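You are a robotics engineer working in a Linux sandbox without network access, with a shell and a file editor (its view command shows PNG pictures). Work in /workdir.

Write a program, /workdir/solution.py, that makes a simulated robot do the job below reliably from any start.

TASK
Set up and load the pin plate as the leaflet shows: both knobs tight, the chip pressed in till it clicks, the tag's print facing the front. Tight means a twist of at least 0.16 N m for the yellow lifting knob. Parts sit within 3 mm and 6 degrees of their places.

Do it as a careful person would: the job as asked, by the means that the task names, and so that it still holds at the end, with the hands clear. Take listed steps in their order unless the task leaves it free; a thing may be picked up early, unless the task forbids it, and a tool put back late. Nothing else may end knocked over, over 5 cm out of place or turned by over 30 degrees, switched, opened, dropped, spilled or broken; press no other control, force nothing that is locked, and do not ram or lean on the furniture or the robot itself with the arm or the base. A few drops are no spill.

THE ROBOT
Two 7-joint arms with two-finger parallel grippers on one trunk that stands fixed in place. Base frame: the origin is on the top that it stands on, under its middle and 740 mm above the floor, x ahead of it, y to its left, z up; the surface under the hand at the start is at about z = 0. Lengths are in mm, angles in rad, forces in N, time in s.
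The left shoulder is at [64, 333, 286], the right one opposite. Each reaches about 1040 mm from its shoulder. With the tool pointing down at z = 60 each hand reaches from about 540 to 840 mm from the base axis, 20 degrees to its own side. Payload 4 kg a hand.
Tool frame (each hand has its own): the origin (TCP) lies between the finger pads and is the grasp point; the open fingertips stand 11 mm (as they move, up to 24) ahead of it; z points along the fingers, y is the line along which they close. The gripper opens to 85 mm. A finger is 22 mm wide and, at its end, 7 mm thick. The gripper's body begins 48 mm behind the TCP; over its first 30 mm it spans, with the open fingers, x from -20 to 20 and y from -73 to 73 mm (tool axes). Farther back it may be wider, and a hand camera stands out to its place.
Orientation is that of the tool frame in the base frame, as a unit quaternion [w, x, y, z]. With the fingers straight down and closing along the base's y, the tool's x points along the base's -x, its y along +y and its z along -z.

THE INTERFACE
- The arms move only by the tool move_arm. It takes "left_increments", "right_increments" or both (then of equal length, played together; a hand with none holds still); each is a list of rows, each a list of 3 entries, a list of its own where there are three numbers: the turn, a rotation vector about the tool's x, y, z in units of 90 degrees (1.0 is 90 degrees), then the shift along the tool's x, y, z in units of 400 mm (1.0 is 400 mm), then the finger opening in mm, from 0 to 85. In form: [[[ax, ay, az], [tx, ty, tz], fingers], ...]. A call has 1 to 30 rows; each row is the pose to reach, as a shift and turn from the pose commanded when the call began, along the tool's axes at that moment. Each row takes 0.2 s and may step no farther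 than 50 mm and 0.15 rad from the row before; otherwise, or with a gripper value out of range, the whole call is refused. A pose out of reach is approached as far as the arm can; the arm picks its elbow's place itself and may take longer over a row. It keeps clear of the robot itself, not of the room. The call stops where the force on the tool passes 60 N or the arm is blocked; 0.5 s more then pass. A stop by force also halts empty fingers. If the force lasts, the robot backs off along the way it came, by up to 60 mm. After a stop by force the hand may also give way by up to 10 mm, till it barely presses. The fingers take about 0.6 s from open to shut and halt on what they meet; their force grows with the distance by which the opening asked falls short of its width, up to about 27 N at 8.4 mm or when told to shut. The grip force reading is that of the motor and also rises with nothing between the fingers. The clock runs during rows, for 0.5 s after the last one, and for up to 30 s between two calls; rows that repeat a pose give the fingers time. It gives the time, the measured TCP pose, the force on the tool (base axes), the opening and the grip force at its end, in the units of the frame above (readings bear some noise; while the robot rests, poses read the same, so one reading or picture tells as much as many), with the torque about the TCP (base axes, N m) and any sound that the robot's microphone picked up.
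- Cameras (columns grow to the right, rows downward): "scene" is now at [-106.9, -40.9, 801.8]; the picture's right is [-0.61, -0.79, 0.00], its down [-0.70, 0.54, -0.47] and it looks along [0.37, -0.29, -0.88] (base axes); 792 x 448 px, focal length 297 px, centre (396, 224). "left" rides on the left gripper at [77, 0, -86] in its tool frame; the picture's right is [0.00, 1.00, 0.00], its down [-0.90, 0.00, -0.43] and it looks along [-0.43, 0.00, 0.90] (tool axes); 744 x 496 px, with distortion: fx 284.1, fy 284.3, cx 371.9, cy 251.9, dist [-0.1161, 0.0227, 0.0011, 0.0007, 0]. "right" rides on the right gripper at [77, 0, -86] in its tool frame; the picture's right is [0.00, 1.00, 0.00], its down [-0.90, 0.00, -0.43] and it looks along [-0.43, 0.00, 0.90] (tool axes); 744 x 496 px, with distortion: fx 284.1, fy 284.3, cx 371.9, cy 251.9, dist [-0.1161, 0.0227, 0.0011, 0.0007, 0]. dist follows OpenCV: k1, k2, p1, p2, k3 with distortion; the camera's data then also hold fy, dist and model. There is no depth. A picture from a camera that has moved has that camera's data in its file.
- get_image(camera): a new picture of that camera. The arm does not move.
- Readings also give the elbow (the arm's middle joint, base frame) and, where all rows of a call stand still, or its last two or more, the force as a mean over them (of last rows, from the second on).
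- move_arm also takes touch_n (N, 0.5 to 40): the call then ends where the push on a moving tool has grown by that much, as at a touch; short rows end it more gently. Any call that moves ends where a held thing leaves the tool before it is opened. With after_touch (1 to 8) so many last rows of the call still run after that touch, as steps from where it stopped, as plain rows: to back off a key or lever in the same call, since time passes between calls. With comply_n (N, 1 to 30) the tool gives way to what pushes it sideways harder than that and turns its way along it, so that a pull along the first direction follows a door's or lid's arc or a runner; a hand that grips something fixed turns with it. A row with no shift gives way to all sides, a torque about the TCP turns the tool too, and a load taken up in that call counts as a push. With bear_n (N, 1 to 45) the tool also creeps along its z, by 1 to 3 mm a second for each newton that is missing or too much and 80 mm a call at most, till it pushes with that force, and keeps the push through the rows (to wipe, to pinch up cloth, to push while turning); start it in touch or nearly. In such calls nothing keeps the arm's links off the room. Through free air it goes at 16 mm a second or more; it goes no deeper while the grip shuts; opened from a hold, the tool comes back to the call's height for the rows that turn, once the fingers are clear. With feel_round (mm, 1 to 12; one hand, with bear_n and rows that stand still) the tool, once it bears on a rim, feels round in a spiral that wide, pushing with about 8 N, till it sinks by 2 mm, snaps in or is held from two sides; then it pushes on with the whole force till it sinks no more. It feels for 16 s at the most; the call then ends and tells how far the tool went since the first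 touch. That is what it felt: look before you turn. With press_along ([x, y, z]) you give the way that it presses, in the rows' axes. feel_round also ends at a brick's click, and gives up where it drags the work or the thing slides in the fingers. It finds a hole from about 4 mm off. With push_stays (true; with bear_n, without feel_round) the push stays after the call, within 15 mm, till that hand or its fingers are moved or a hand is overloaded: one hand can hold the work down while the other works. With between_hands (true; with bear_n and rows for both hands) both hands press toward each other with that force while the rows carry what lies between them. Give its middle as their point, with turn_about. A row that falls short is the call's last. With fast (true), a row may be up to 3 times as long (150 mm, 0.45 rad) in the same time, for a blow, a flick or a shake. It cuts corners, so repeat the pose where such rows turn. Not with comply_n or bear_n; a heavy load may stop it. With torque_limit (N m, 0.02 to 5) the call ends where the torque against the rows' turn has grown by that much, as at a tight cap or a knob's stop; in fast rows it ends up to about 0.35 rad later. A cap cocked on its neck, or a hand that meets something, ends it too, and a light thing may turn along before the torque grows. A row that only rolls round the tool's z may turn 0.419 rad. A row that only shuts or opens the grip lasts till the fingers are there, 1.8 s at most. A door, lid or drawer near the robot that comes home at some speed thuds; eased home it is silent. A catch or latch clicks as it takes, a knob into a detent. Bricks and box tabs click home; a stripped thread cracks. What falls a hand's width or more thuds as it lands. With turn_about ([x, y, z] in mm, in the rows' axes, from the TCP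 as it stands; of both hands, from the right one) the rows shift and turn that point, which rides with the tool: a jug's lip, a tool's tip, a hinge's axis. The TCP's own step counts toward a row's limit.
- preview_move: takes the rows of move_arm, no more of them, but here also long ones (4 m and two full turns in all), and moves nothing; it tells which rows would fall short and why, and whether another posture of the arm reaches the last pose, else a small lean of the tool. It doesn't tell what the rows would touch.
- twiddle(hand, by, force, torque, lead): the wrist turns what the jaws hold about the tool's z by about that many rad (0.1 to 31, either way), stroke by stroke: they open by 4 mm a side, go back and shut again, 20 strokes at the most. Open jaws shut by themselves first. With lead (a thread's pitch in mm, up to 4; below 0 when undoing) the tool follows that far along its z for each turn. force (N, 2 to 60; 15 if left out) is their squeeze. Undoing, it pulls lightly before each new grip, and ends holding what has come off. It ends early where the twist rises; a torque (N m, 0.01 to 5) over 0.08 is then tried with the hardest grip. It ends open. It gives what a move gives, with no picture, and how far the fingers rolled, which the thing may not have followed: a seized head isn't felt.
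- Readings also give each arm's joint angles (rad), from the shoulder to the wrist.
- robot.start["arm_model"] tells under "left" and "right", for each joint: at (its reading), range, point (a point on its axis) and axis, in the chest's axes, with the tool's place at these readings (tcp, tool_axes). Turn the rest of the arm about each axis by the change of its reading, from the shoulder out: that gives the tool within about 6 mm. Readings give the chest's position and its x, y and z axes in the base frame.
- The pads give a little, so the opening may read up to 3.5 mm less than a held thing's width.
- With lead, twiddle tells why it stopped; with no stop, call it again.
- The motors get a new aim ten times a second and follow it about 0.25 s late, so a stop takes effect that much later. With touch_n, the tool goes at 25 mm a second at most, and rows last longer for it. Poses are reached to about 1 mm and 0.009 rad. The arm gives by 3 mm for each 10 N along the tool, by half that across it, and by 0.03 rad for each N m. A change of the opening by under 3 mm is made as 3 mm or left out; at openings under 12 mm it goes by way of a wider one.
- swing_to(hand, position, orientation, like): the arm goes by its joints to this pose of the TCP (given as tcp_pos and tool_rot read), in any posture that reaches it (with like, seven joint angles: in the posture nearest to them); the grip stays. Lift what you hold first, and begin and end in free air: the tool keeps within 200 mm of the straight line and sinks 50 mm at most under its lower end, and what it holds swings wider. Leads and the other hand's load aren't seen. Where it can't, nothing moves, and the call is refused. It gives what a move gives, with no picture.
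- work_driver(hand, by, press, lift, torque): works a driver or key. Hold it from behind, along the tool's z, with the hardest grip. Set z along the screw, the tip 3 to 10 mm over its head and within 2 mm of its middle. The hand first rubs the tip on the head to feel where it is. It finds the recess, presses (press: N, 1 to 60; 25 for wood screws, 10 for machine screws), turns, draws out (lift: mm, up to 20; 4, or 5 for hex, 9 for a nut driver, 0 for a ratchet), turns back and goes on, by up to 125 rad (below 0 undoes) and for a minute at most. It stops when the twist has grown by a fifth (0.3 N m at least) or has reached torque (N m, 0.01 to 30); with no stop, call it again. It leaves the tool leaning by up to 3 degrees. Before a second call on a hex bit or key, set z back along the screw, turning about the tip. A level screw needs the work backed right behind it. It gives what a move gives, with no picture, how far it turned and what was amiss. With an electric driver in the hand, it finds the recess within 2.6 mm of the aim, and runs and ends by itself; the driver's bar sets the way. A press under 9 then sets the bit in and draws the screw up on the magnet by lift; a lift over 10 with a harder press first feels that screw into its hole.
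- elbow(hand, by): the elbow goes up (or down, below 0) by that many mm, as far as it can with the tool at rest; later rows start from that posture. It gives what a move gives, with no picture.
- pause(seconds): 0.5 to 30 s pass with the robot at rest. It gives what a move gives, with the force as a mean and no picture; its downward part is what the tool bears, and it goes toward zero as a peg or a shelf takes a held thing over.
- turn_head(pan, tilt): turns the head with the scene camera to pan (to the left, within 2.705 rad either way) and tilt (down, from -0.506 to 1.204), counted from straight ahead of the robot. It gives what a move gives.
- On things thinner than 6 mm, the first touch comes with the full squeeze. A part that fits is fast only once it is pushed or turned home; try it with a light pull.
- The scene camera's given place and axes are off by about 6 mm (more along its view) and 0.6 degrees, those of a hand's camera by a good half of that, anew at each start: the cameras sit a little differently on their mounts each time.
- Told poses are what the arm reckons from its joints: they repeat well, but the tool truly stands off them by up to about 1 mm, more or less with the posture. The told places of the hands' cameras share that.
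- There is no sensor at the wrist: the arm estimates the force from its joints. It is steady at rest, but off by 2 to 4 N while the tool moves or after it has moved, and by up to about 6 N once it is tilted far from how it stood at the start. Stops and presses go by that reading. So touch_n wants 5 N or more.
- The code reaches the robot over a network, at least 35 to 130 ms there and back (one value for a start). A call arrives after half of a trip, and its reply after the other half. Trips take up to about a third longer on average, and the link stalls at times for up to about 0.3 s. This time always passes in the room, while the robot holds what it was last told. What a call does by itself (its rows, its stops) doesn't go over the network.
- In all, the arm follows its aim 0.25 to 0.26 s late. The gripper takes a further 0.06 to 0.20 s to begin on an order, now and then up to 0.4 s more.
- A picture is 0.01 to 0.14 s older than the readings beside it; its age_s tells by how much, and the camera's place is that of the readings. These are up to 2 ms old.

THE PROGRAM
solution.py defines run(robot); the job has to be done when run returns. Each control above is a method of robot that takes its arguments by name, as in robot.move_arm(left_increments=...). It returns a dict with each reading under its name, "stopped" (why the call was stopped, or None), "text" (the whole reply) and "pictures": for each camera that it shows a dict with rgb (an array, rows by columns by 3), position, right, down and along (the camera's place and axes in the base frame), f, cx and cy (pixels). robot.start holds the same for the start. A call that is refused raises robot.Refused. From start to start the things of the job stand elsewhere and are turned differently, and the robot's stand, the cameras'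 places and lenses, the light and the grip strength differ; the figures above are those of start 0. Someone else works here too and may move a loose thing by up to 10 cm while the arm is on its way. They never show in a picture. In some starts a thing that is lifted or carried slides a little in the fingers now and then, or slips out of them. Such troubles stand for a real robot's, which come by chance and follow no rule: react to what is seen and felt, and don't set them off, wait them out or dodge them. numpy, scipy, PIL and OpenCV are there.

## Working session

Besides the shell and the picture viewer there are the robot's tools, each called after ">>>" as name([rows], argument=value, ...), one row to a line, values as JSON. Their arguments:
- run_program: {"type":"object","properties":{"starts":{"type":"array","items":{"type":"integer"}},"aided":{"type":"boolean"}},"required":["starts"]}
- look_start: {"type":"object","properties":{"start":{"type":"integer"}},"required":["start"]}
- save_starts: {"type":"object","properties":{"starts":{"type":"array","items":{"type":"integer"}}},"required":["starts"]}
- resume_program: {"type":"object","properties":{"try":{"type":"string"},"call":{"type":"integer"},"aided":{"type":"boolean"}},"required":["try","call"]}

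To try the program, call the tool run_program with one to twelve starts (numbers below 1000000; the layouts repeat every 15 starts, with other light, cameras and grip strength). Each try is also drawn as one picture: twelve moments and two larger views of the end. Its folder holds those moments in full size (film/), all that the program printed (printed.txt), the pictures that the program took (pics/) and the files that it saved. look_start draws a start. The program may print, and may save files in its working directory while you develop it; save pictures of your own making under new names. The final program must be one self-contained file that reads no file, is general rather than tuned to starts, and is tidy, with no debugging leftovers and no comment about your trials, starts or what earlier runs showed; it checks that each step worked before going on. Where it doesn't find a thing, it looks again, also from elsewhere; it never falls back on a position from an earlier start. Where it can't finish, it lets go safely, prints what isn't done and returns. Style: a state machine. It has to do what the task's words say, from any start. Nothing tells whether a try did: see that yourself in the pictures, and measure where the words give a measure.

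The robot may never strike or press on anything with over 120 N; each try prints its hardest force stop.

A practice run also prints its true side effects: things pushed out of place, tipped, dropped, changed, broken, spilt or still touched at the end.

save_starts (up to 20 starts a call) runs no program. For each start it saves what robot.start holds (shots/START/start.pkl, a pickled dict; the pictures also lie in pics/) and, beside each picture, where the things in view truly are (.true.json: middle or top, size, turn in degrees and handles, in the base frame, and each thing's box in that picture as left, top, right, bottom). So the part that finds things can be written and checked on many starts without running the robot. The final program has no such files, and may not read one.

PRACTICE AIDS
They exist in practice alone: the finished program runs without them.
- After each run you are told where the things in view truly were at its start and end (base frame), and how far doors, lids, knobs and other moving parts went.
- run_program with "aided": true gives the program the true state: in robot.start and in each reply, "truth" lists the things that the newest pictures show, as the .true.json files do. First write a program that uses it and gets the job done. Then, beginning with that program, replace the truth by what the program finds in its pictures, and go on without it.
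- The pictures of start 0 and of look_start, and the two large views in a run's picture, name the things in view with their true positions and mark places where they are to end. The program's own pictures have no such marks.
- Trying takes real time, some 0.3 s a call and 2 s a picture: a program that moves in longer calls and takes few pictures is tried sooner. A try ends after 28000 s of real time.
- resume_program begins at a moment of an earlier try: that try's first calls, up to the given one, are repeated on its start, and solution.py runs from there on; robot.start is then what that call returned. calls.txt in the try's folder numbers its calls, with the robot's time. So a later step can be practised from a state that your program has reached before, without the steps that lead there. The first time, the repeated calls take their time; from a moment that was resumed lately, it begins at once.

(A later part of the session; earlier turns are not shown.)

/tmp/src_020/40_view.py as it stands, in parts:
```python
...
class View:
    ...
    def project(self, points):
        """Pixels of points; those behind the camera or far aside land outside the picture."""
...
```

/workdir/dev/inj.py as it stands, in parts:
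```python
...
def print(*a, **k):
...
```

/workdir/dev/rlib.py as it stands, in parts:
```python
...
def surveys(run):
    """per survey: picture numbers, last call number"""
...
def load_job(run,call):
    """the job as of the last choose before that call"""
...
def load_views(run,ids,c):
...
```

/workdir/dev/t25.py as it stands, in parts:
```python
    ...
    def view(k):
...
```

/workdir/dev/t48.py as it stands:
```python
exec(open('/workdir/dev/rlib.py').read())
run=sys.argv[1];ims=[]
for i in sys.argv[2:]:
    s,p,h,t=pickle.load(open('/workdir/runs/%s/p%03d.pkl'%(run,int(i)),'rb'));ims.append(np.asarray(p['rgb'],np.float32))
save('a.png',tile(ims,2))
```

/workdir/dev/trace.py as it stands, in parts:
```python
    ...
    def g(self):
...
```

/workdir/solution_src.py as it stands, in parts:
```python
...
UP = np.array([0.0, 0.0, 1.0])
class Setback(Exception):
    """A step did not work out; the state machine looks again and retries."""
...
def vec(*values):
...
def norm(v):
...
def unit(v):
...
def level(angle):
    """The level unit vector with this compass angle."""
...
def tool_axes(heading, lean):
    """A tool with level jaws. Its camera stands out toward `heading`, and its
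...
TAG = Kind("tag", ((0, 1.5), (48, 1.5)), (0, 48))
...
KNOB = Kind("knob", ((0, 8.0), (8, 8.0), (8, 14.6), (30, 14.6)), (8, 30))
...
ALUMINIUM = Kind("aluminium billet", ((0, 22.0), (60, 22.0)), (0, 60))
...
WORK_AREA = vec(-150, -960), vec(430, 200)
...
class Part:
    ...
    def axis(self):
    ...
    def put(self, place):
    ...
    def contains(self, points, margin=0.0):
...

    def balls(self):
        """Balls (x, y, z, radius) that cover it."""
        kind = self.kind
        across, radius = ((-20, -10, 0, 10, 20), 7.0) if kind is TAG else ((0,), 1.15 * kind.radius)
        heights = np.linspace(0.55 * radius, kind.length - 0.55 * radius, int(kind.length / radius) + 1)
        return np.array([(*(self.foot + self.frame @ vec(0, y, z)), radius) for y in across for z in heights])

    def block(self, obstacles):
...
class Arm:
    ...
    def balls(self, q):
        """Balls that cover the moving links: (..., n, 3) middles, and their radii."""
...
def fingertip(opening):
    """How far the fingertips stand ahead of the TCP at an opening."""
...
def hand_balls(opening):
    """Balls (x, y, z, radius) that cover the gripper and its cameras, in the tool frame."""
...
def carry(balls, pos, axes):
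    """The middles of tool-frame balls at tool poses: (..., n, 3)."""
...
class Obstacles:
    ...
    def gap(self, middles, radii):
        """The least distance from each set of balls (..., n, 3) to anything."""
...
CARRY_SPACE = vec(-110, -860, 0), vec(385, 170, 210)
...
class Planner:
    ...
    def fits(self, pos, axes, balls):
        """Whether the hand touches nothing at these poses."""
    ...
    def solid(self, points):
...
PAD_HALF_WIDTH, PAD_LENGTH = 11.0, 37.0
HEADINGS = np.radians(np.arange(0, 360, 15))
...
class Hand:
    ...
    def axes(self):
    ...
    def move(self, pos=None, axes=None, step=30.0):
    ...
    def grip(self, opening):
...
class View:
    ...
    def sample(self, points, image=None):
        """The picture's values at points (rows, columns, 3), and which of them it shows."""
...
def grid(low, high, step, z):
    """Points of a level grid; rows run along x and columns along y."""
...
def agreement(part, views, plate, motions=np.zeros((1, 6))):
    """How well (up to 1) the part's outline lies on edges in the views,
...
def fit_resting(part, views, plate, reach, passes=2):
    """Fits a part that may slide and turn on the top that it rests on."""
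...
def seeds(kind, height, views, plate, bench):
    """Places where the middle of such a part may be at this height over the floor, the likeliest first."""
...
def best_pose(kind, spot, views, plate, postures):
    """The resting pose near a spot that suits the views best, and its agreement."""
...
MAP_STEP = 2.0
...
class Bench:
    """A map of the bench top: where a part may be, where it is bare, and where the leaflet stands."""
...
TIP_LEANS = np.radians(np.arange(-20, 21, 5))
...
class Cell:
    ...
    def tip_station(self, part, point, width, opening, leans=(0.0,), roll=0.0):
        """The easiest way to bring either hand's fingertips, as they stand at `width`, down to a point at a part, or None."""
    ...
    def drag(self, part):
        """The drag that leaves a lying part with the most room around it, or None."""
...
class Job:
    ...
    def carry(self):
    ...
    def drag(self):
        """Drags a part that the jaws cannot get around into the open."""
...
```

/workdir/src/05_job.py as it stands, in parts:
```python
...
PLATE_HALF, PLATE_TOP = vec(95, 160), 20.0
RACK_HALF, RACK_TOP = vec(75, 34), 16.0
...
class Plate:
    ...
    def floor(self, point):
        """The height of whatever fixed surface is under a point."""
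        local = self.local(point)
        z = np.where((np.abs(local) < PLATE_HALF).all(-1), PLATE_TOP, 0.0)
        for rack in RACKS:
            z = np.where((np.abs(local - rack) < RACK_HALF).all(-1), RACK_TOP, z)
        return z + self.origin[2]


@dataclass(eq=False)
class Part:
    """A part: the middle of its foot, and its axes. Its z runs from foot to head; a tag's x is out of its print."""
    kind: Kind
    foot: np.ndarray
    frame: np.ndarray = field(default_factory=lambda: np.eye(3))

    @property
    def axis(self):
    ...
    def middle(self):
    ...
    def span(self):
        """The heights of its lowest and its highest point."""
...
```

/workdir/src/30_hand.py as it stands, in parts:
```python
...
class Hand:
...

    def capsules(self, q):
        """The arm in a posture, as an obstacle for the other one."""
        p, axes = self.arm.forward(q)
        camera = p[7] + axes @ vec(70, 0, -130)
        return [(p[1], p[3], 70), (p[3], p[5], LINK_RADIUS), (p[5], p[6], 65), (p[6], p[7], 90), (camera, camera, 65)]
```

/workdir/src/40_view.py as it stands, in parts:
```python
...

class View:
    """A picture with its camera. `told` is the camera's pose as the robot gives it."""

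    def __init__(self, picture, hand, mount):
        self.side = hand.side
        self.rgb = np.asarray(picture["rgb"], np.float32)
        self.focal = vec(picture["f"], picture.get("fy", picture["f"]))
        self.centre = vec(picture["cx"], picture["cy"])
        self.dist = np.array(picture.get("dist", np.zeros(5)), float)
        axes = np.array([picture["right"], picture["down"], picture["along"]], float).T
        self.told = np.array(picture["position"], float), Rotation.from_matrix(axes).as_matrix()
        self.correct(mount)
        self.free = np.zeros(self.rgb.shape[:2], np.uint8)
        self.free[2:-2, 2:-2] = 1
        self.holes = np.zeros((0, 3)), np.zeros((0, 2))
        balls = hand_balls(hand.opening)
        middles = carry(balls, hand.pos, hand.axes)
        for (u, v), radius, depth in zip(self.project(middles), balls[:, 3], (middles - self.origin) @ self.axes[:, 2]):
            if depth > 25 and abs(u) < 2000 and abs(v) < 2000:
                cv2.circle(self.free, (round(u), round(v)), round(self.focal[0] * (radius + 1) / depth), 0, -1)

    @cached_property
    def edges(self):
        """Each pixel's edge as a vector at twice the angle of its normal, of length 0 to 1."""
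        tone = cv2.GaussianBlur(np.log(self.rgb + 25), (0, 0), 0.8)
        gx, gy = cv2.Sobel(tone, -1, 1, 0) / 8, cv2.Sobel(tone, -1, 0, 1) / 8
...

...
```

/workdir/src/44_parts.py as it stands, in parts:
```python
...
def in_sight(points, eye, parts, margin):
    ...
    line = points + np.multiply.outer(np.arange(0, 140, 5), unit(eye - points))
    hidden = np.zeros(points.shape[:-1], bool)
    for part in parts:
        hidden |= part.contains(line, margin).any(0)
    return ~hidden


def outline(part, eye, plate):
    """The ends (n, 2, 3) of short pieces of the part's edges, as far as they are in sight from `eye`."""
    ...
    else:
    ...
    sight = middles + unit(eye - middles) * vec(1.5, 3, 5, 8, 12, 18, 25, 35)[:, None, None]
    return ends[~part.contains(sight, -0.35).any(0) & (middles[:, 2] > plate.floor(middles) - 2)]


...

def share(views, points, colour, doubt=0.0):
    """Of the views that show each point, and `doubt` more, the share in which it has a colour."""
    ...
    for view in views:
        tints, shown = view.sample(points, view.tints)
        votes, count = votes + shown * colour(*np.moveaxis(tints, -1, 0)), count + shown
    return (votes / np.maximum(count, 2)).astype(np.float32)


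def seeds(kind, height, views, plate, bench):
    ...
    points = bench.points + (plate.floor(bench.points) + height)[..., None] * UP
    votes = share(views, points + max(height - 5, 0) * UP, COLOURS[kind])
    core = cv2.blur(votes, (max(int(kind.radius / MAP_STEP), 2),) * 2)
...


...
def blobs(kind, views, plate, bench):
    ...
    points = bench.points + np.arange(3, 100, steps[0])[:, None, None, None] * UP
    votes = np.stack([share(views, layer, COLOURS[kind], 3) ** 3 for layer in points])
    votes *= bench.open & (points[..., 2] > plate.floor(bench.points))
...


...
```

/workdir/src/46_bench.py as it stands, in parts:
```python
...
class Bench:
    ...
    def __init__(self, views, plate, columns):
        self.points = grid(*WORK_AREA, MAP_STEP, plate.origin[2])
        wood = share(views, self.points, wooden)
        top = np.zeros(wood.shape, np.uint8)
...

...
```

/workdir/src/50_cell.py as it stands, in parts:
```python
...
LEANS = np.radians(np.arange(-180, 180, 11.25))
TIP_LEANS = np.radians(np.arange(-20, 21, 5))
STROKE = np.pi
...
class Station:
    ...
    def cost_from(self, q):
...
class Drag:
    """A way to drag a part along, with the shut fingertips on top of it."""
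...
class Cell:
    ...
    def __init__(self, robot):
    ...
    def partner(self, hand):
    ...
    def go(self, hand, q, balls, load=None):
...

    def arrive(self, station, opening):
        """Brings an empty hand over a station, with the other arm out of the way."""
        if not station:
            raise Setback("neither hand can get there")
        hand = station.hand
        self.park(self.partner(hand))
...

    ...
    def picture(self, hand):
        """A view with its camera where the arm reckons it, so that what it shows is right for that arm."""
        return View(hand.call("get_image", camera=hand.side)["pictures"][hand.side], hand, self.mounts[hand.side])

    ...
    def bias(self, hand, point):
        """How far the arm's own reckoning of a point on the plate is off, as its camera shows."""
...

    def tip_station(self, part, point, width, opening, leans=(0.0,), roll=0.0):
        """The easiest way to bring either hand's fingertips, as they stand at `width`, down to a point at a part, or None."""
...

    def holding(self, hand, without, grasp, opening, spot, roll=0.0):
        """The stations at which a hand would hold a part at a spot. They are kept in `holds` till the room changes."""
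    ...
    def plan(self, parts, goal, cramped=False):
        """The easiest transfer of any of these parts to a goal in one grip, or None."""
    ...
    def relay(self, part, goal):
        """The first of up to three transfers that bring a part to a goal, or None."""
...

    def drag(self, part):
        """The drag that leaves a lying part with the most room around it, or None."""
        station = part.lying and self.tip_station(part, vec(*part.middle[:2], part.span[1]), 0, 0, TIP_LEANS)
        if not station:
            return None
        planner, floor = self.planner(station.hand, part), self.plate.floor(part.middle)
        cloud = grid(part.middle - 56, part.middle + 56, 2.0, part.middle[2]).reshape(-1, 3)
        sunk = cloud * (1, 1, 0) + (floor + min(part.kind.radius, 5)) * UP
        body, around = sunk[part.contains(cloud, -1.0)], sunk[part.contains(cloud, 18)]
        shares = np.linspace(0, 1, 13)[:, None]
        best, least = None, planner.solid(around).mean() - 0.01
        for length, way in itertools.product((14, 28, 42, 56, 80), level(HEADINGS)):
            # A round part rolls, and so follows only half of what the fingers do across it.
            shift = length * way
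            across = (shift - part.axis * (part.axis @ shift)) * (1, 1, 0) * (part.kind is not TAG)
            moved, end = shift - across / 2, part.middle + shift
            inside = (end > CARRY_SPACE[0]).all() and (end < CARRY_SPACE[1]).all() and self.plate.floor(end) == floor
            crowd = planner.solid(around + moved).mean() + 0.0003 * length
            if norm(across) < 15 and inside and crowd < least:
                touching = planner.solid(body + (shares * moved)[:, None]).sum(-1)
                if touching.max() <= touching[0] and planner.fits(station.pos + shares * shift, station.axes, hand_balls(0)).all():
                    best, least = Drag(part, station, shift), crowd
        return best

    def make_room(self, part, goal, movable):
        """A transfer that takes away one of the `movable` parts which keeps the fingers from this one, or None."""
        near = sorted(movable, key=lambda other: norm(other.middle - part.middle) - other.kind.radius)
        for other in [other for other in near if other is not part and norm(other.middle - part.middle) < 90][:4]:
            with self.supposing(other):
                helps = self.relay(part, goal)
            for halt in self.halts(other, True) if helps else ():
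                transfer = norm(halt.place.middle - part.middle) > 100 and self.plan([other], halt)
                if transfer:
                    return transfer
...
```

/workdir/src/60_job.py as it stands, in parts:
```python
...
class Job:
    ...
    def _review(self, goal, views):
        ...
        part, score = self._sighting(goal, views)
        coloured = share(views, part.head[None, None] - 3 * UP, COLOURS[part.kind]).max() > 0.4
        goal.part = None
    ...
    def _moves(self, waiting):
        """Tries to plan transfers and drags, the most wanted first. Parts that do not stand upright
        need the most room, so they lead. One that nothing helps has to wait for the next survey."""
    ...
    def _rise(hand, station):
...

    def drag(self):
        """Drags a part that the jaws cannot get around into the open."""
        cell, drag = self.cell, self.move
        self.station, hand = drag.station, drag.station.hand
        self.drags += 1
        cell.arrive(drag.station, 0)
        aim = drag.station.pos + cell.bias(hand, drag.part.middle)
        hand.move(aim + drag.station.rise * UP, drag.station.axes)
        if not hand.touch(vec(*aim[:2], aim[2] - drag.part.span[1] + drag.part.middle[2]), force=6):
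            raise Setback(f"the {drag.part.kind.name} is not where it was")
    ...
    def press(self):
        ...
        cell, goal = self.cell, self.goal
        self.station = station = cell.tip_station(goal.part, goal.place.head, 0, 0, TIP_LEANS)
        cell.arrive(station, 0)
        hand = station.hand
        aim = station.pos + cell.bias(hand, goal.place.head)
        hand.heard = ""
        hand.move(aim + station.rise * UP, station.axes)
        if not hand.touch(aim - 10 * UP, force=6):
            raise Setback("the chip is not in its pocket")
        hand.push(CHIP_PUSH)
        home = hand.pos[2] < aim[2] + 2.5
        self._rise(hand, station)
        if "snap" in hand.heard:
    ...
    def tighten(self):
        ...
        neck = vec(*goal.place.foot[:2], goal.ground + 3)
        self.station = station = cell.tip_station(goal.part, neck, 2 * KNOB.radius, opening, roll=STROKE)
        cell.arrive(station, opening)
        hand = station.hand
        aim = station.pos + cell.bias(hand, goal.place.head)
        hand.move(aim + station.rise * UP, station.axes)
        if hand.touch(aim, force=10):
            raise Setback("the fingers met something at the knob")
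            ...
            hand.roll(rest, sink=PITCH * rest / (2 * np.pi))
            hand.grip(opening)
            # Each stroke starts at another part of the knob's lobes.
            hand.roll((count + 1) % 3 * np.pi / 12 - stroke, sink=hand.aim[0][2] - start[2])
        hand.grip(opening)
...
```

```bash
cd /workdir && cp -r src /workdir/dev/src_bak27 && python3 - <<'EOF'
import re
p='src/05_job.py';s=open(p).read()
s=s.replace('''        return z + self.origin[2]

''','''        return z + self.origin[2]

    def hides(self, points, eye):
        """Whether the bench, a rack or the plate is in the way from each point to `eye`."""
        hidden = False
        for top in self.origin[2] + vec(0, RACK_TOP, PLATE_TOP):
            below = top - points[..., 2:]
            hidden |= (below[..., 0] > 2) & (self.floor(points + (eye - points) * below / (eye - points)[..., 2:]) >= top)
        return hidden

''',1)
open(p,'w').write(s)
p='src/44_parts.py';s=open(p).read()
s=s.replace("& (middles[:, 2] > plate.floor(middles) - 2)]","& ~plate.hides(middles, eye)]")
open(p,'w').write(s)
EOF
OPENBLAS_NUM_THREADS=1 python3 dev/t52.py
```

```text
027_start46 -1 9 seeds 168 [(95, 6), (113, 18), (126, 7)] fit [ 274.24 -608.02    5.61] [ 1.   -0.05  0.  ] 0.42 0.4s
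027_start46 -2 13 seeds 169 [(74, 12), (88, 5), (132, 14)] fit [ 274.01 -608.15    5.61] [ 1.   -0.05  0.  ] 0.39 0.5s
027_start46 -3 13 seeds 136 [(55, 5), (58, 10), (68, 14)] fit [ 274.22 -608.26    5.61] [ 1.   -0.05  0.  ] 0.38 0.5s
027_start46 -4 17 seeds 244 [] fit [ 270.47 -602.81    5.61] [1. 0. 0.] 0.20 0.9s
027_start51 -1 9 seeds 93 [(14, 9), (46, 5)] fit [ 233.05 -563.31    5.66] [0.89 0.46 0.  ] 0.40 0.4s
027_start51 -2 9 seeds 102 [(11, 10), (35, 3)] fit [ 233.01 -563.21    5.66] [0.88 0.47 0.  ] 0.37 0.4s
027_start51 -3 9 seeds 159 [(32, 10), (91, 5), (121, 11)] fit [ 233.01 -563.22    5.66] [0.89 0.46 0.  ] 0.40 0.4s
027_start51 -4 13 seeds 165 [(36, 9), (65, 5), (98, 13)] fit [ 232.96 -563.45    5.66] [0.89 0.47 0.  ] 0.39 0.6s
```

```bash
cd /workdir && grep -n "share(" src/*.py && python3 - <<'EOF'
p='src/44_parts.py';s=open(p).read()
s=s.replace('''def share(views, points, colour, doubt=0.0):''','''def share(views, plate, points, colour, doubt=0.0):''')
s=s.replace('''        tints, shown = view.sample(points, view.tints)
        votes, count''','''        tints, shown = view.sample(points, view.tints)
        shown &= ~plate.hides(points, view.origin)
        votes, count''')
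s=s.replace("share(views, points + max","share(views, plate, points + max").replace("share(views, layer,","share(views, plate, layer,")
open(p,'w').write(s)
p='src/46_bench.py';s=open(p).read()
s=s.replace("share(views, self.points, wooden)","share(views, plate, self.points, wooden)")
open(p,'w').write(s)
p='src/60_job.py';s=open(p).read()
s=s.replace("share(views, part.head","share(views, self.cell.plate, part.head")
open(p,'w').write(s)
p='src/05_job.py';s=open(p).read()
s=s.replace('''        hidden = False
        for top in self.origin[2] + vec(0, RACK_TOP, PLATE_TOP):
            below = top - points[..., 2:]
            hidden |= (below[..., 0] > 2) & (self.floor(points + (eye - points) * below / (eye - points)[..., 2:]) >= top)
        return hidden
''','''        hidden = np.zeros(points.shape[:-1], bool)
        for top in self.origin[2] + vec(0, RACK_TOP, PLATE_TOP):
            below = (points[..., 2] < top - 2) & (norm(points - self.origin) < 400)
            sight = eye - points[below]
            hidden[below] |= self.floor(eye - sight * (eye[2] - top) / sight[:, 2:]) >= top
        return hidden
''')
open(p,'w').write(s)
EOF
OPENBLAS_NUM_THREADS=1 python3 dev/t52.py
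```

```text
src/44_parts.py:140:def share(views, points, colour, doubt=0.0):
src/44_parts.py:152:    votes = share(views, points + max(height - 5, 0) * UP, COLOURS[kind])
src/44_parts.py:200:    votes = np.stack([share(views, layer, COLOURS[kind], 3) ** 3 for layer in points])
src/46_bench.py:22:        wood = share(views, self.points, wooden)
src/60_job.py:93:        coloured = share(views, part.head[None, None] - 3 * UP, COLOURS[part.kind]).max() > 0.4
027_start46 -1 9 seeds 192 [(11, 2), (24, 14), (52, 10)] fit [ 274.24 -608.02    5.61] [ 1.   -0.05  0.  ] 0.42 0.7s
027_start46 -2 13 seeds 191 [(23, 12), (40, 5), (72, 13)] fit [ 274.01 -608.15    5.61] [ 1.   -0.05  0.  ] 0.39 0.9s
027_start46 -3 13 seeds 153 [(25, 10), (32, 5), (53, 16)] fit [ 274.22 -608.26    5.61] [ 1.   -0.05  0.  ] 0.38 0.9s
027_start46 -4 17 seeds 262 [] fit [ 270.47 -602.81    5.61] [1. 0. 0.] 0.20 1.1s
027_start51 -1 9 seeds 103 [(14, 4), (19, 14), (22, 11), (45, 17)] fit [ 233.05 -563.31    5.66] [0.89 0.46 0.  ] 0.40 0.7s
027_start51 -2 9 seeds 108 [(1, 5), (4, 11), (5, 13), (70, 16)] fit [ 233.01 -563.21    5.66] [0.88 0.47 0.  ] 0.37 0.6s
027_start51 -3 9 seeds 168 [(2, 5), (12, 13), (31, 10), (73, 15)] fit [ 233.01 -563.22    5.66] [0.89 0.46 0.  ] 0.40 0.7s
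027_start51 -4 13 seeds 183 [(4, 5), (27, 13), (34, 10), (83, 15)] fit [ 232.96 -563.45    5.66] [0.89 0.47 0.  ] 0.39 1.0s
```

```bash
cd /workdir && sed -i 's/            below = (points\[..., 2\] < top - 2) \& (norm(points - self.origin) < 400)/            below = points[..., 2] < top - 2/' src/05_job.py && cat > dev/t53.py <<'EOF'
exec(open('/workdir/dev/rlib.py').read())
run='027_start53'
ids,call=surveys(run)[3]
for k,(ids,call) in enumerate(surveys(run)):
    J=load_job(run,call+3);c=J.cell
    L=[p for p in c.parts if p.lying and norm(p.middle-vec(142,-309,6))<8]
    if not L: continue
    part=L[0];print(k,part.middle,part.axis,len(c.parts))
    st=c.tip_station(part, vec(*part.middle[:2], part.span[1]), 0, 0, TIP_LEANS)
    print('station',st and (st.hand.side,st.cost,st.axes[:,2],st.axes[:,0]))
    for L in (np.radians([-35,-30,-25,25,30,35]),):
        st=c.tip_station(part, vec(*part.middle[:2], part.span[1]), 0, 0, L)
        print('station',st and (st.hand.side,st.cost,st.axes[:,2],st.axes[:,0]))
    d=c.drag(part);print('drag',d and d.shift)
    break
EOF
OPENBLAS_NUM_THREADS=1 python3 dev/t53.py; cat dev/t40.py dev/t44.py
```

```text
3 [ 141.26 -310.13    6.08] [ 0.34 -0.94  0.  ] 20
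station None
station ('left', np.float64(1.180100811086197), array([-0.3 , -0.3 , -0.91]), array([ 0.64,  0.64, -0.42]))
drag None
# offline: rescue planning for randomly dropped parts
exec(open('/workdir/dev/slib.py').read())
import os
GAP=os.environ.get('GAP')
def setup(n):
    st=pickle.load(open('/workdir/shots/%d/start.pkl'%n,'rb'))
    J=Job(types.SimpleNamespace(start=st));c=J.cell
    pl,V=survey_views(n);c.plate=pl;c.bench=Bench(V,pl,[vec(0,0,0),vec(60,-330,0)]);c.look_around=lambda s,f:V
    def setq(h,q):
        p,a=h.arm.forward(q);c.readings[h.side+'_joint angles']=q;c.readings[h.side+'_tcp_pos']=p[7]
    for h in c.hands.values(): setq(h,c.parking[h.side]);h.swing=(lambda q,h=h:setq(h,q));h.grip=lambda o:0
    J.survey()
    return J
def test(J,rng,base):
    c=J.cell;c.parts=[Part(k,f.copy(),m.copy()) for k,f,m in base]
    for g in J.goals: g.part=None;g.done=False
    k=rng.integers(12 if GAP else 20)
    for g in J.goals[:k+1]:
        cand=[p for p in J.loose() if p.kind is g.place.kind]
        p=min(cand,key=lambda p:(p.upright,norm(p.middle-g.place.middle)))
        src=p.middle;p.put(g.place);g.part=p;g.done=True
    g.part=None;g.done=False;kind=p.kind
    for _ in range(300):
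        t=rng.choice([0,1,rng.uniform(),rng.uniform()]);xy=src+t*(g.place.middle-src)+rng.normal(0,35,3)
        if GAP: xy=c.plate.at(vec(rng.uniform(-40,70),rng.choice([-1,1])*rng.uniform(165,222)),0)
        lying=rng.uniform()<{PIN:1,TAG:1,KNOB:.3,CHIP:.3}.get(kind,.5)
        h,_=resting(kind,lying)
        fr=about(2,rng.uniform(0,7))@about(1,np.pi*rng.integers(2)*(kind not in BILLETS)-lying*np.pi/2)
        m=vec(*xy[:2],c.plate.floor(xy)+h);q=Part(kind,m-fr[:,2]*kind.length/2,fr)
        pts=m+rng.uniform(-1,1,(6000,3))*35;pts=pts[q.contains(pts)]
        if (c.plate.floor(pts)>pts[:,2]+0.3).any() or any(o.contains(pts).any() for o in c.parts if o is not p): continue
        if any(norm(c.plate.local(pts)-s).min()<4 for s in STUDS): continue
        i,j=((m[:2]-WORK_AREA[0])/MAP_STEP).astype(int)
        if not(0<=i<c.bench.open.shape[0] and 0<=j<c.bench.open.shape[1] and c.bench.open[i,j]): continue
        break
    p.put(q);desc='%2d %-8s %s loc%s z%.0f h%.0f ax%.0f'%(k,kind.name[:8],m[:2].round(),c.plate.local(m).round(),m[2],np.degrees(np.arctan2(q.axis[1],q.axis[0])),q.axis[2])
    t0=time.process_time();seq=[];J.stuck=[];J.drags=0;J.moves=0
    try:
        while not(any(x.part is p for x in J.goals)) and len(seq)<8:
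            J.checked_step=3;s=J.choose()
            if s==J.drag:
                d=J.move;J.drags+=1;ac=(d.shift-p.axis*(p.axis@d.shift))*(p.kind is not TAG);p.put(p.moved(d.shift-ac/2));seq.append('drag %s'%d.shift.round());continue
            if s!=J.fetch: J.goal.done=True;continue
            t=J.move;c.arrive(t.pick,t.opening);c.go(t.pick.hand,t.place.above,np.r_[hand_balls(t.grasp.width),t.grasp.part.balls()],t.part)
            for x in J.goals:
                if x.part is t.part: x.part=None;x.done=False
            t.part.put(t.goal.entry)
            if t.goal.step: t.goal.part=t.part;t.goal.done=True
            seq.append(('' if t.part is p else 'other ')+('goal' if t.goal.step else 'up' if t.goal.place.upright else 'side')+' %.1f'%t.cost)
            if t.part is p and (t.goal.step or t.goal.place.upright): break
            if t.part is not p and t.goal.step: seq.append('SKIPPED');break
    except Setback as e: seq.append('SETBACK '+str(e))
    print(desc,seq,'%.0fs'%(time.process_time()-t0),flush=True)
n,seed,cnt=map(int,sys.argv[1:4])
J=setup(n);base=[(p.kind,p.foot,p.frame) for p in J.cell.parts]
for i in range(seed,seed+cnt):
    print(i,end=' ');test(J,np.random.default_rng(i),base)
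exec(open('/workdir/dev/rlib.py').read())
J=load_job('022_start62',897);c=J.cell;h=c.hands['left']
P=c.planner(h,None,c.parking['right'])
for q in ([1.34,0.96,0.04,0.84,-0.23,1.28,-1.78],[1.35,0.96,0.04,0.84,-0.23,1.28,-1.79]):
    q=vec(*q);p,a=h.arm.forward(q);B=np.r_[hand_balls(32),WRIST_BULGE]
    M=carry(B,p[7],a);g=P.columns.gap(M[:,None],B[:,3:4]);print(p[7],'col',g.min(),B[g.argmin()],M[g.argmin()])
    g=P.things.gap(M[:,None],B[:,3:4]);print('things',g.min(),B[g.argmin()])
    M,r=h.arm.balls(q);print(P.columns.gap(M[:,None],r[:,None]),P.things.gap(M[:,None],r[:,None]),p[4:7],a)
print(c.hands['right'].arm.forward(c.parking['right'])[0])
```

```bash
cd /workdir && python3 - <<'EOF'
p='src/50_cell.py';s=open(p).read()
s=s.replace("TIP_LEANS = np.radians(np.arange(-20, 21, 5))","TIP_LEANS = np.radians(np.arange(-40, 41, 5))")
old=s[s.index("    def tip_station("):s.index("    def holding(")]
new='''    def tip_stations(self, part, point, width, opening, leans=(0.0,), roll=0.0):
        """The ways to bring either hand's fingertips, as they stand at `width`, down to a point at a part; the easiest first."""
        options = []
        for hand, lean in itertools.product(self.hands.values(), leans):
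            axes = tool_axes(HEADINGS, np.full(len(HEADINGS), lean))
            pos = point - axes @ vec(-PAD_HALF_WIDTH * np.sign(lean), 0, fingertip(width))
            for station in self.stations(hand, part, pos, axes, hand_balls(opening), self.travel_height + 4 - point[2], roll):
                options.append((station.cost_from(hand.joints) + 4 * abs(lean), station))
        return [station for _, station in sorted(options, key=lambda option: option[0])]

'''
s=s.replace(old,new)
old=s[s.index("    def drag(self, part):"):s.index("    def make_room(")]
new='''    def drag(self, part):
        """The drag that leaves a lying part with the most room around it, or None."""
        stations = part.lying and self.tip_stations(part, vec(*part.middle[:2], part.span[1]), 0, 0, TIP_LEANS)
        if not stations:
            return None
        pos, axes = np.array([each.pos for each in stations[:200]]), np.array([each.axes for each in stations[:200]])
        planner, floor = self.planner(stations[0].hand, part), self.plate.floor(part.middle)
        cloud = grid(part.middle - 56, part.middle + 56, 2.0, part.middle[2]).reshape(-1, 3)
        sunk = cloud * (1, 1, 0) + (floor + min(part.kind.radius, 5)) * UP
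        body, around = sunk[part.contains(cloud, -1.0)], sunk[part.contains(cloud, 18)]
        shares = np.linspace(0, 1, 13)[:, None, None]

        def crowd(shift):
            """How hemmed in the part is once it has moved so far: by things around it, and by the arm's column."""
            column = planner.columns.gap((part.middle + shift)[None], 0.0)
            return planner.solid(around + shift).mean() + 0.003 * max(70 - column, 0)

        best, least = None, crowd(np.zeros(3)) - 0.01
        for length, way in itertools.product((14, 28, 42, 56, 80), level(HEADINGS)):
            # A round part rolls, and so follows only half of what the fingers do across it.
            shift = length * way
            across = (shift - part.axis * (part.axis @ shift)) * (1, 1, 0) * (part.kind is not TAG)
            moved, end = shift - across / 2, part.middle + shift
            inside = (end > CARRY_SPACE[0]).all() and (end < CARRY_SPACE[1]).all() and self.plate.floor(end) == floor
            cost = crowd(moved) + 0.0003 * length
            if norm(across) < 15 and inside and cost < least:
                touching = planner.solid(body + shares * moved).sum(-1)
                clear = touching.max() <= touching[0] and planner.fits(pos + shares[::3] * shift, axes, hand_balls(0)).all(0)
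                if np.any(clear):
                    best, least = Drag(part, stations[clear.argmax()], shift), cost
        return best

'''
s=s.replace(old,new)
s=s.replace('''    def arrive(self, station, opening):
        """Brings an empty hand over a station, with the other arm out of the way."""
        if not station:
            raise Setback("neither hand can get there")
''','''    def arrive(self, station, opening):
        """Brings an empty hand over a station, with the other arm out of the way."""
''')
open(p,'w').write(s)
p='src/60_job.py';s=open(p).read()
s=s.replace('''        self.station = station = cell.tip_station(goal.part, goal.place.head, 0, 0, TIP_LEANS)
        cell.arrive(station, 0)
        hand = station.hand
        aim = station.pos + cell.bias(hand, goal.place.head)
        hand.heard = ""
        hand.move(aim + station.rise * UP, station.axes)
''','''        hand, aim = self._hover(cell.tip_stations(goal.part, goal.place.head, 0, 0, TIP_LEANS), 0, goal.place.head)
        hand.heard = ""
''')
s=s.replace('''        home = hand.pos[2] < aim[2] + 2.5
        self._rise(hand, station)''','''        home = hand.pos[2] < aim[2] + 2.5
        self._rise(hand, self.station)''')
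s=s.replace('''        self.station = station = cell.tip_station(goal.part, neck, 2 * KNOB.radius, opening, roll=STROKE)
        cell.arrive(station, opening)
        hand = station.hand
        aim = station.pos + cell.bias(hand, goal.place.head)
        hand.move(aim + station.rise * UP, station.axes)
''','''        hand, aim = self._hover(cell.tip_stations(goal.part, neck, 2 * KNOB.radius, opening, roll=STROKE), opening, goal.place.head)
''')
s=s.replace('''        hand.grip(opening)
        self._rise(hand, station)
''','''        hand.grip(opening)
        self._rise(hand, self.station)
''')
s=s.replace('''        cell, drag = self.cell, self.move
        self.station, hand = drag.station, drag.station.hand
        self.drags += 1
        cell.arrive(drag.station, 0)
        aim = drag.station.pos + cell.bias(hand, drag.part.middle)
        hand.move(aim + drag.station.rise * UP, drag.station.axes)
''','''        drag = self.move
        self.drags += 1
        hand, aim = self._hover([drag.station], 0, drag.part.middle)
''')
s=s.replace('''    def drag(self):
''','''    def _hover(self, stations, opening, point):
        """Brings an empty hand over the first of these stations at a point. Gives the hand, and where its TCP has to go."""
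        if not stations:
            raise Setback("neither hand can get there")
        self.station = station = stations[0]
        self.cell.arrive(station, opening)
        aim = station.pos + self.cell.bias(station.hand, point)
        station.hand.move(aim + station.rise * UP, station.axes)
        return station.hand, aim

    def drag(self):
''')
open(p,'w').write(s)
EOF
cat > dev/t53.py <<'EOF'
exec(open('/workdir/dev/rlib.py').read())
run='027_start53'
ids,call=surveys(run)[3]
J=load_job(run,call+3);c=J.cell
part=[p for p in c.parts if p.lying and norm(p.middle-vec(142,-309,6))<8][0]
goal=[g for g in J.goals if not g.done][0]
for i in range(4):
    t0=time.time();c.holds={}
    r=c.plan([part],goal) or c.relay(part,goal)
    print(part.middle,'transfer',bool(r),time.time()-t0)
    if r: break
    d=c.drag(part);print('drag',d and (d.shift,d.station.axes[:,2],d.station.hand.side),time.time()-t0)
    if not d: break
    ac=(d.shift-part.axis*(part.axis@d.shift));part.put(part.moved(d.shift-ac/2))
EOF
OPENBLAS_NUM_THREADS=1 python3 dev/t53.py; grep -n tip_station dev/t26.py dev/t4*.py dev/fake.py
```

```text
[ 141.26 -310.13    6.08] transfer False 51.06670546531677
drag (array([-20.71,  77.27,   0.  ]), array([-0.3 , -0.3 , -0.91]), 'left') 53.01452970504761
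[ 117.35 -234.01    6.08] transfer True 23.70514440536499
dev/t26.py:20:            if s==J.press: stn=c.tip_station(g.part,g.place.head,0,0,np.radians(np.arange(-20,21,5)))
dev/t26.py:21:            else: stn=c.tip_station(g.part,vec(*g.place.foot[:2],g.ground+3),29.2,41.2,roll=STROKE)
```

```bash
cd /workdir && sed -i 's/c.tip_station(g.part,g.place.head,0,0,np.radians(np.arange(-20,21,5)))/c.tip_stations(g.part,g.place.head,0,0,TIP_LEANS)[0]/; s/c.tip_station(g.part,vec(\*g.place.foot\[:2\],g.ground+3),29.2,41.2,roll=STROKE)/c.tip_stations(g.part,vec(*g.place.foot[:2],g.ground+3),29.2,41.2,roll=STROKE)[0]/' dev/t26.py && export OPENBLAS_NUM_THREADS=1 && (timeout 560 python3 dev/t43.py 027_start45 027_start46 027_start48 > /tmp/a.txt 2>&1 & timeout 560 python3 dev/t43.py 027_start51 027_start53 027_start49 > /tmp/b.txt 2>&1; wait); cat /tmp/a.txt /tmp/b.txt | cut -c1-200
```

```text
45 0 9 parts 20 5s
45 1 17 parts 20 21s
45 2 14 parts 20 19s
45 3 16 parts 20 20s
45 4 14 parts 20 19s
45 5 13 parts 20 45s
45 6 14 parts 20 19s
46 0 9 parts 20 6s
46 1 17 parts 20 20s
46 2 13 parts 19 46s MISS knob [39.0, -234.0, 15.0] t0 d99
46 3 13 parts 20 64s
46 4 9 parts 20 12s
48 0 9 parts 20 6s
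48 1 17 parts 20 22s
48 2 17 parts 20 17s
48 3 13 parts 20 16s
48 4 13 parts 20 13s
48 5 13 parts 20 12s
51 0 9 parts 20 20s
51 1 13 parts 20 45s
51 2 13 parts 20 39s
51 3 13 parts 20 64s
51 4 9 parts 20 44s
51 5 9 parts 19 67s MISS aluminium billet [48.0, -204.0, 30.0] t0 d99
51 6 9 parts 20 43s
53 0 9 parts 20 4s
53 1 12 parts 20 19s
53 2 13 parts 20 35s
53 3 12 parts 20 14s
53 4 9 parts 20 4s
53 5 9 parts 20 13s
53 6 9 parts 20 3s
49 0 9 parts 20 3s
49 1 17 parts 20 16s
49 2 13 parts 20 12s
```

```bash
cd /workdir && export OPENBLAS_NUM_THREADS=1; python3 dev/t51.py 027_start46 39,-234,15 2 a.png; python3 dev/t51.py 027_start51 48,-204,30 5 b.png; cat > dev/t52.py <<'EOF'
exec(open('/workdir/dev/rlib.py').read())
for run,p,kind,k in (('027_start46',vec(39,-234,15),KNOB,2),('027_start51',vec(48,-204,30),ALUMINIUM,5)):
    ids,call=surveys(run)[k]
    J=load_job(run,call);c=J.cell
    V,T=load_views(run,ids,c)
    c.bench=Bench(V,c.plate,[np.zeros(3),c.hands['right'].arm.root])
    W=V
    S=list(itertools.islice(seeds(kind,p[2],W,c.plate,c.bench),400))
    near=[(i,round(norm(s-p))) for i,s in enumerate(S) if norm(s-p)<20]
    part,score=best_pose(kind,p,W,c.plate,[False]);part,score=fit_resting(part,W,c.plate,2)
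    i,j=((p[:2]-WORK_AREA[0])/MAP_STEP).astype(int)
    print(run,k,len(V),'seeds',len(S),near,'fit',part.middle,part.axis,'%.2f'%score,c.bench.open[i,j],c.bench.leaflet)
    print([ (round(agreement(part,[v],c.plate)[0],2)) for v in V])
EOF
python3 dev/t52.py
```

```text
[30, 31, 32, 33, 34, 35, 36, 37, 38, 39, 40, 41, 42] [{'name': 'yellow lifting knob', 'centre': [39.0, -234.0, 15.0], 'size': [30.0, 30.0, 30.0], 'yaw': 69.0, 'tilt': 0, 'foot_top_z': [0.0, 30.0]}]
[115, 116, 117, 118, 119, 120, 121, 122, 123] [{'name': 'aluminium billet', 'centre': [48.0, -204.0, 30.0], 'size': [44.0, 44.0, 60.0], 'yaw': 142.0, 'tilt': 0, 'foot_top_z': [0.0, 60.0]}]
027_start46 2 13 seeds 8 [(6, 8), (7, 8)] fit [  40.97 -233.15   14.61] [0. 0. 1.] 0.29 True (array([ -33.77, -493.24,   -0.39]), np.float64(-0.05235987755982989), np.float64(216.99999999999997))
[np.float64(0.01), np.float64(0.04), np.float64(0.42), np.float64(0.47), np.float64(0.12), np.float64(-0.07), np.float64(0.03), np.float64(0.0), np.float64(0.0), np.float64(0.05), np.float64(0.0), np.float64(0.49), np.float64(0.49)]
027_start51 5 9 seeds 400 [(3, 4), (4, 8), (5, 11), (19, 12), (22, 18), (52, 14), (109, 18), (213, 16), (227, 16)] fit [  48.34 -205.63   29.66] [0. 0. 1.] 0.33 True (array([ -21.43, -344.36,   -0.34]), np.float64(0.04363323129985824), np.float64(216.00000000000003))
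[np.float64(-0.03), np.float64(-0.02), np.float64(0.36), np.float64(0.37), np.float64(0.14), np.float64(0.06), np.float64(0.5), np.float64(0.54), np.float64(0.34)]
```

View /workdir/pics/a.png

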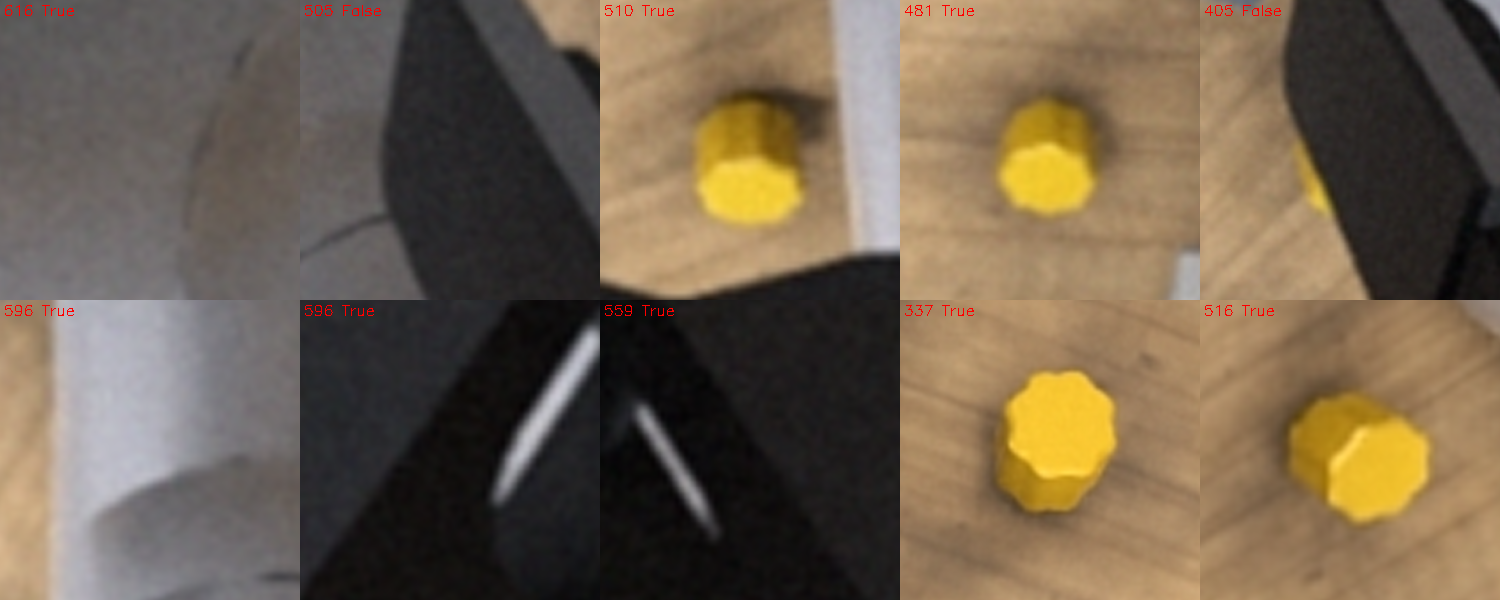

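View /workdir/pics/b.png

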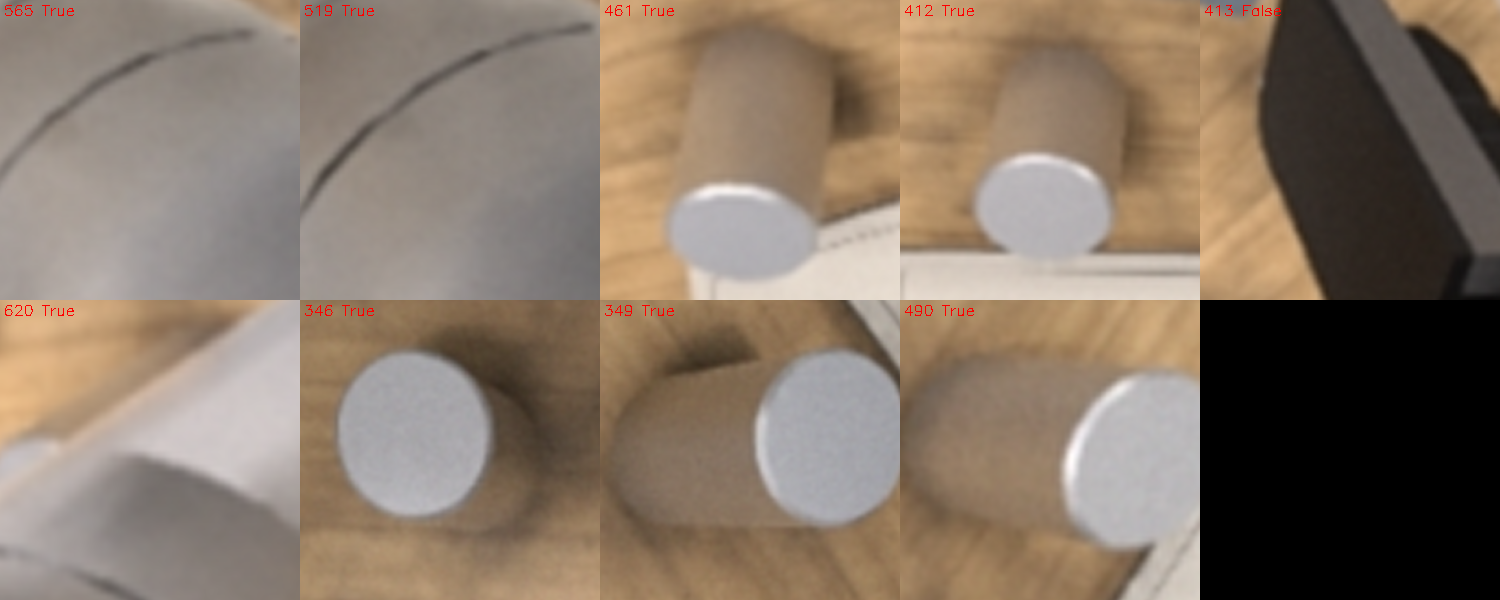

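```bash
cd /workdir && grep -n "View(" src/*.py dev/rlib.py dev/slib.py dev/lib.py dev/verify.py dev/t48.py; cat dev/slib.py | head -40; python3 - <<'EOF'
p='src/40_view.py';s=open(p).read()
old=s[s.index("        balls = hand_balls(hand.opening)"):s.index("    @cached_property\n    def edges")]
new='''
    def cover(self, points):
        """Masks the part of the picture that a convex body with these corners takes up."""
        points = points[(points - self.origin) @ self.axes[:, 2] > 20]
        if len(points):
            cv2.fillConvexPoly(self.free, cv2.convexHull(self.project(points).round().astype(np.int32)), 0)

'''
s=s.replace(old,new)
s=s.replace('''    def __init__(self, picture, hand, mount):
        self.side = hand.side
''','''    def __init__(self, picture, side, mount, balls):
        self.side = side
''')
s=s.replace('''np.zeros((0, 3)), np.zeros((0, 2))
''','''np.zeros((0, 3)), np.zeros((0, 2))
        for *middle, radius in balls:
            self.cover(middle + (radius + 1) * SPHERE)
''',1)
s=s.replace('''class View:
    """A picture with its camera. `told` is the camera's pose as the robot gives it."""''','''SPHERE = unit(np.array([point for point in itertools.product(range(-2, 3), repeat=3) if any(point)], float))


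class View:
    """A picture with its camera. `told` is the camera's pose as the robot gives it, and
    `free` marks the pixels that are not taken up by the `balls` of the robot itself."""''')
open(p,'w').write(s)
p='src/30_hand.py';s=open(p).read()
s=s.replace('''    def capsules(self, q):''','''    def balls(self):
        """Balls (x, y, z, radius) that cover the column, the arm and the hand as they stand."""
        column = [(*self.arm.shoulder[:2], z, 50) for z in range(110, 320, 30)]
        hand = hand_balls(self.opening)
        return np.r_[column, np.c_[self.arm.balls(self.joints)], np.c_[carry(hand, self.pos, self.axes), hand[:, 3]]]

    def capsules(self, q):''')
open(p,'w').write(s)
p='src/50_cell.py';s=open(p).read()
s=s.replace('''        return View(hand.call("get_image", camera=hand.side)["pictures"][hand.side], hand, self.mounts[hand.side])''','''        picture = hand.call("get_image", camera=hand.side)["pictures"][hand.side]
        return View(picture, hand.side, self.mounts[hand.side], np.r_[hand.balls(), self.partner(hand).balls()])''')
open(p,'w').write(s)
EOF
sed -n 1,45p src/40_view.py
```

```text
src/50_cell.py:142:        return View(hand.call("get_image", camera=hand.side)["pictures"][hand.side], hand, self.mounts[hand.side])
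dev/rlib.py:34:        V.append(c.anchor(View(p,h,c.mounts[s])))
dev/slib.py:7:        h.side=c;v=View(p,h,m[c]);v.holes=spot_holes(v,pl,PLATE_HOLES,3.);settle(v,pl,m[c]);v.joints=j;V.append(v)
exec(open('/workdir/dev/lib.py').read());exec(open('/workdir/dev/fake.py').read())
CAL=pickle.load(open('/workdir/dev/cal.pkl','rb'))
def survey_views(n):
    o,y,m=CAL[n];pl=Plate(o,y);V=[]
    for c,p,h,t,j in shots(n):
        if h is None: continue
        h.side=c;v=View(p,h,m[c]);v.holes=spot_holes(v,pl,PLATE_HOLES,3.);settle(v,pl,m[c]);v.joints=j;V.append(v)
    return pl,V
def true_plate(n): return vec(200,{1:-440,8:-490,9:-490}.get(n,-390),0)
def in_plate(pl,n,p): return pl.at((p-true_plate(n))[:2],p[2])
def crop(v,p,r,size):
    u=v.project(p);d=norm(p-v.origin);s=r*v.focal[0]/d
    M=np.float32([[2*s/size,0,u[0]-s],[0,2*s/size,u[1]-s]])
    return cv2.warpAffine(v.rgb,M,(size,size),flags=cv2.INTER_CUBIC|cv2.WARP_INVERSE_MAP)
# ------------------------------------------------------------------ vision

SPHERE = unit(np.array([point for point in itertools.product(range(-2, 3), repeat=3) if any(point)], float))


class View:
    """A picture with its camera. `told` is the camera's pose as the robot gives it, and
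    `free` marks the pixels that are not taken up by the `balls` of the robot itself."""

    def __init__(self, picture, side, mount, balls):
        self.side = side
        self.rgb = np.asarray(picture["rgb"], np.float32)
        self.focal = vec(picture["f"], picture.get("fy", picture["f"]))
        self.centre = vec(picture["cx"], picture["cy"])
        self.dist = np.array(picture.get("dist", np.zeros(5)), float)
        axes = np.array([picture["right"], picture["down"], picture["along"]], float).T
        self.told = np.array(picture["position"], float), Rotation.from_matrix(axes).as_matrix()
        self.correct(mount)
        self.free = np.zeros(self.rgb.shape[:2], np.uint8)
        self.free[2:-2, 2:-2] = 1
        self.holes = np.zeros((0, 3)), np.zeros((0, 2))
        for *middle, radius in balls:
            self.cover(middle + (radius + 1) * SPHERE)

    def cover(self, points):
        """Masks the part of the picture that a convex body with these corners takes up."""
        points = points[(points - self.origin) @ self.axes[:, 2] > 20]
        if len(points):
            cv2.fillConvexPoly(self.free, cv2.convexHull(self.project(points).round().astype(np.int32)), 0)

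    @cached_property
    def edges(self):
        """Each pixel's edge as a vector at twice the angle of its normal, of length 0 to 1."""
        tone = cv2.GaussianBlur(np.log(self.rgb + 25), (0, 0), 0.8)
        gx, gy = cv2.Sobel(tone, -1, 1, 0) / 8, cv2.Sobel(tone, -1, 0, 1) / 8
        steep = np.sqrt((gx ** 2 + gy ** 2).sum(-1)) + 1e-6
        doubled = np.dstack([(gx ** 2 - gy ** 2).sum(-1), 2 * (gx * gy).sum(-1)])
        return doubled * (self.free / (steep * (steep + 0.06)))[..., None]

    @cached_property
    def tints(self):
        """How much redder, bluer and lighter than the bench's wood each pixel is, as logarithms."""
        r, g, b = np.moveaxis(np.log(cv2.GaussianBlur(self.rgb, (0, 0), 0.8) + 5), -1, 0)
        tints = np.dstack([r - g, b - g, g])
        values, shown = self.sample(grid(*WORK_AREA, 6.0, 0.0), tints)
```

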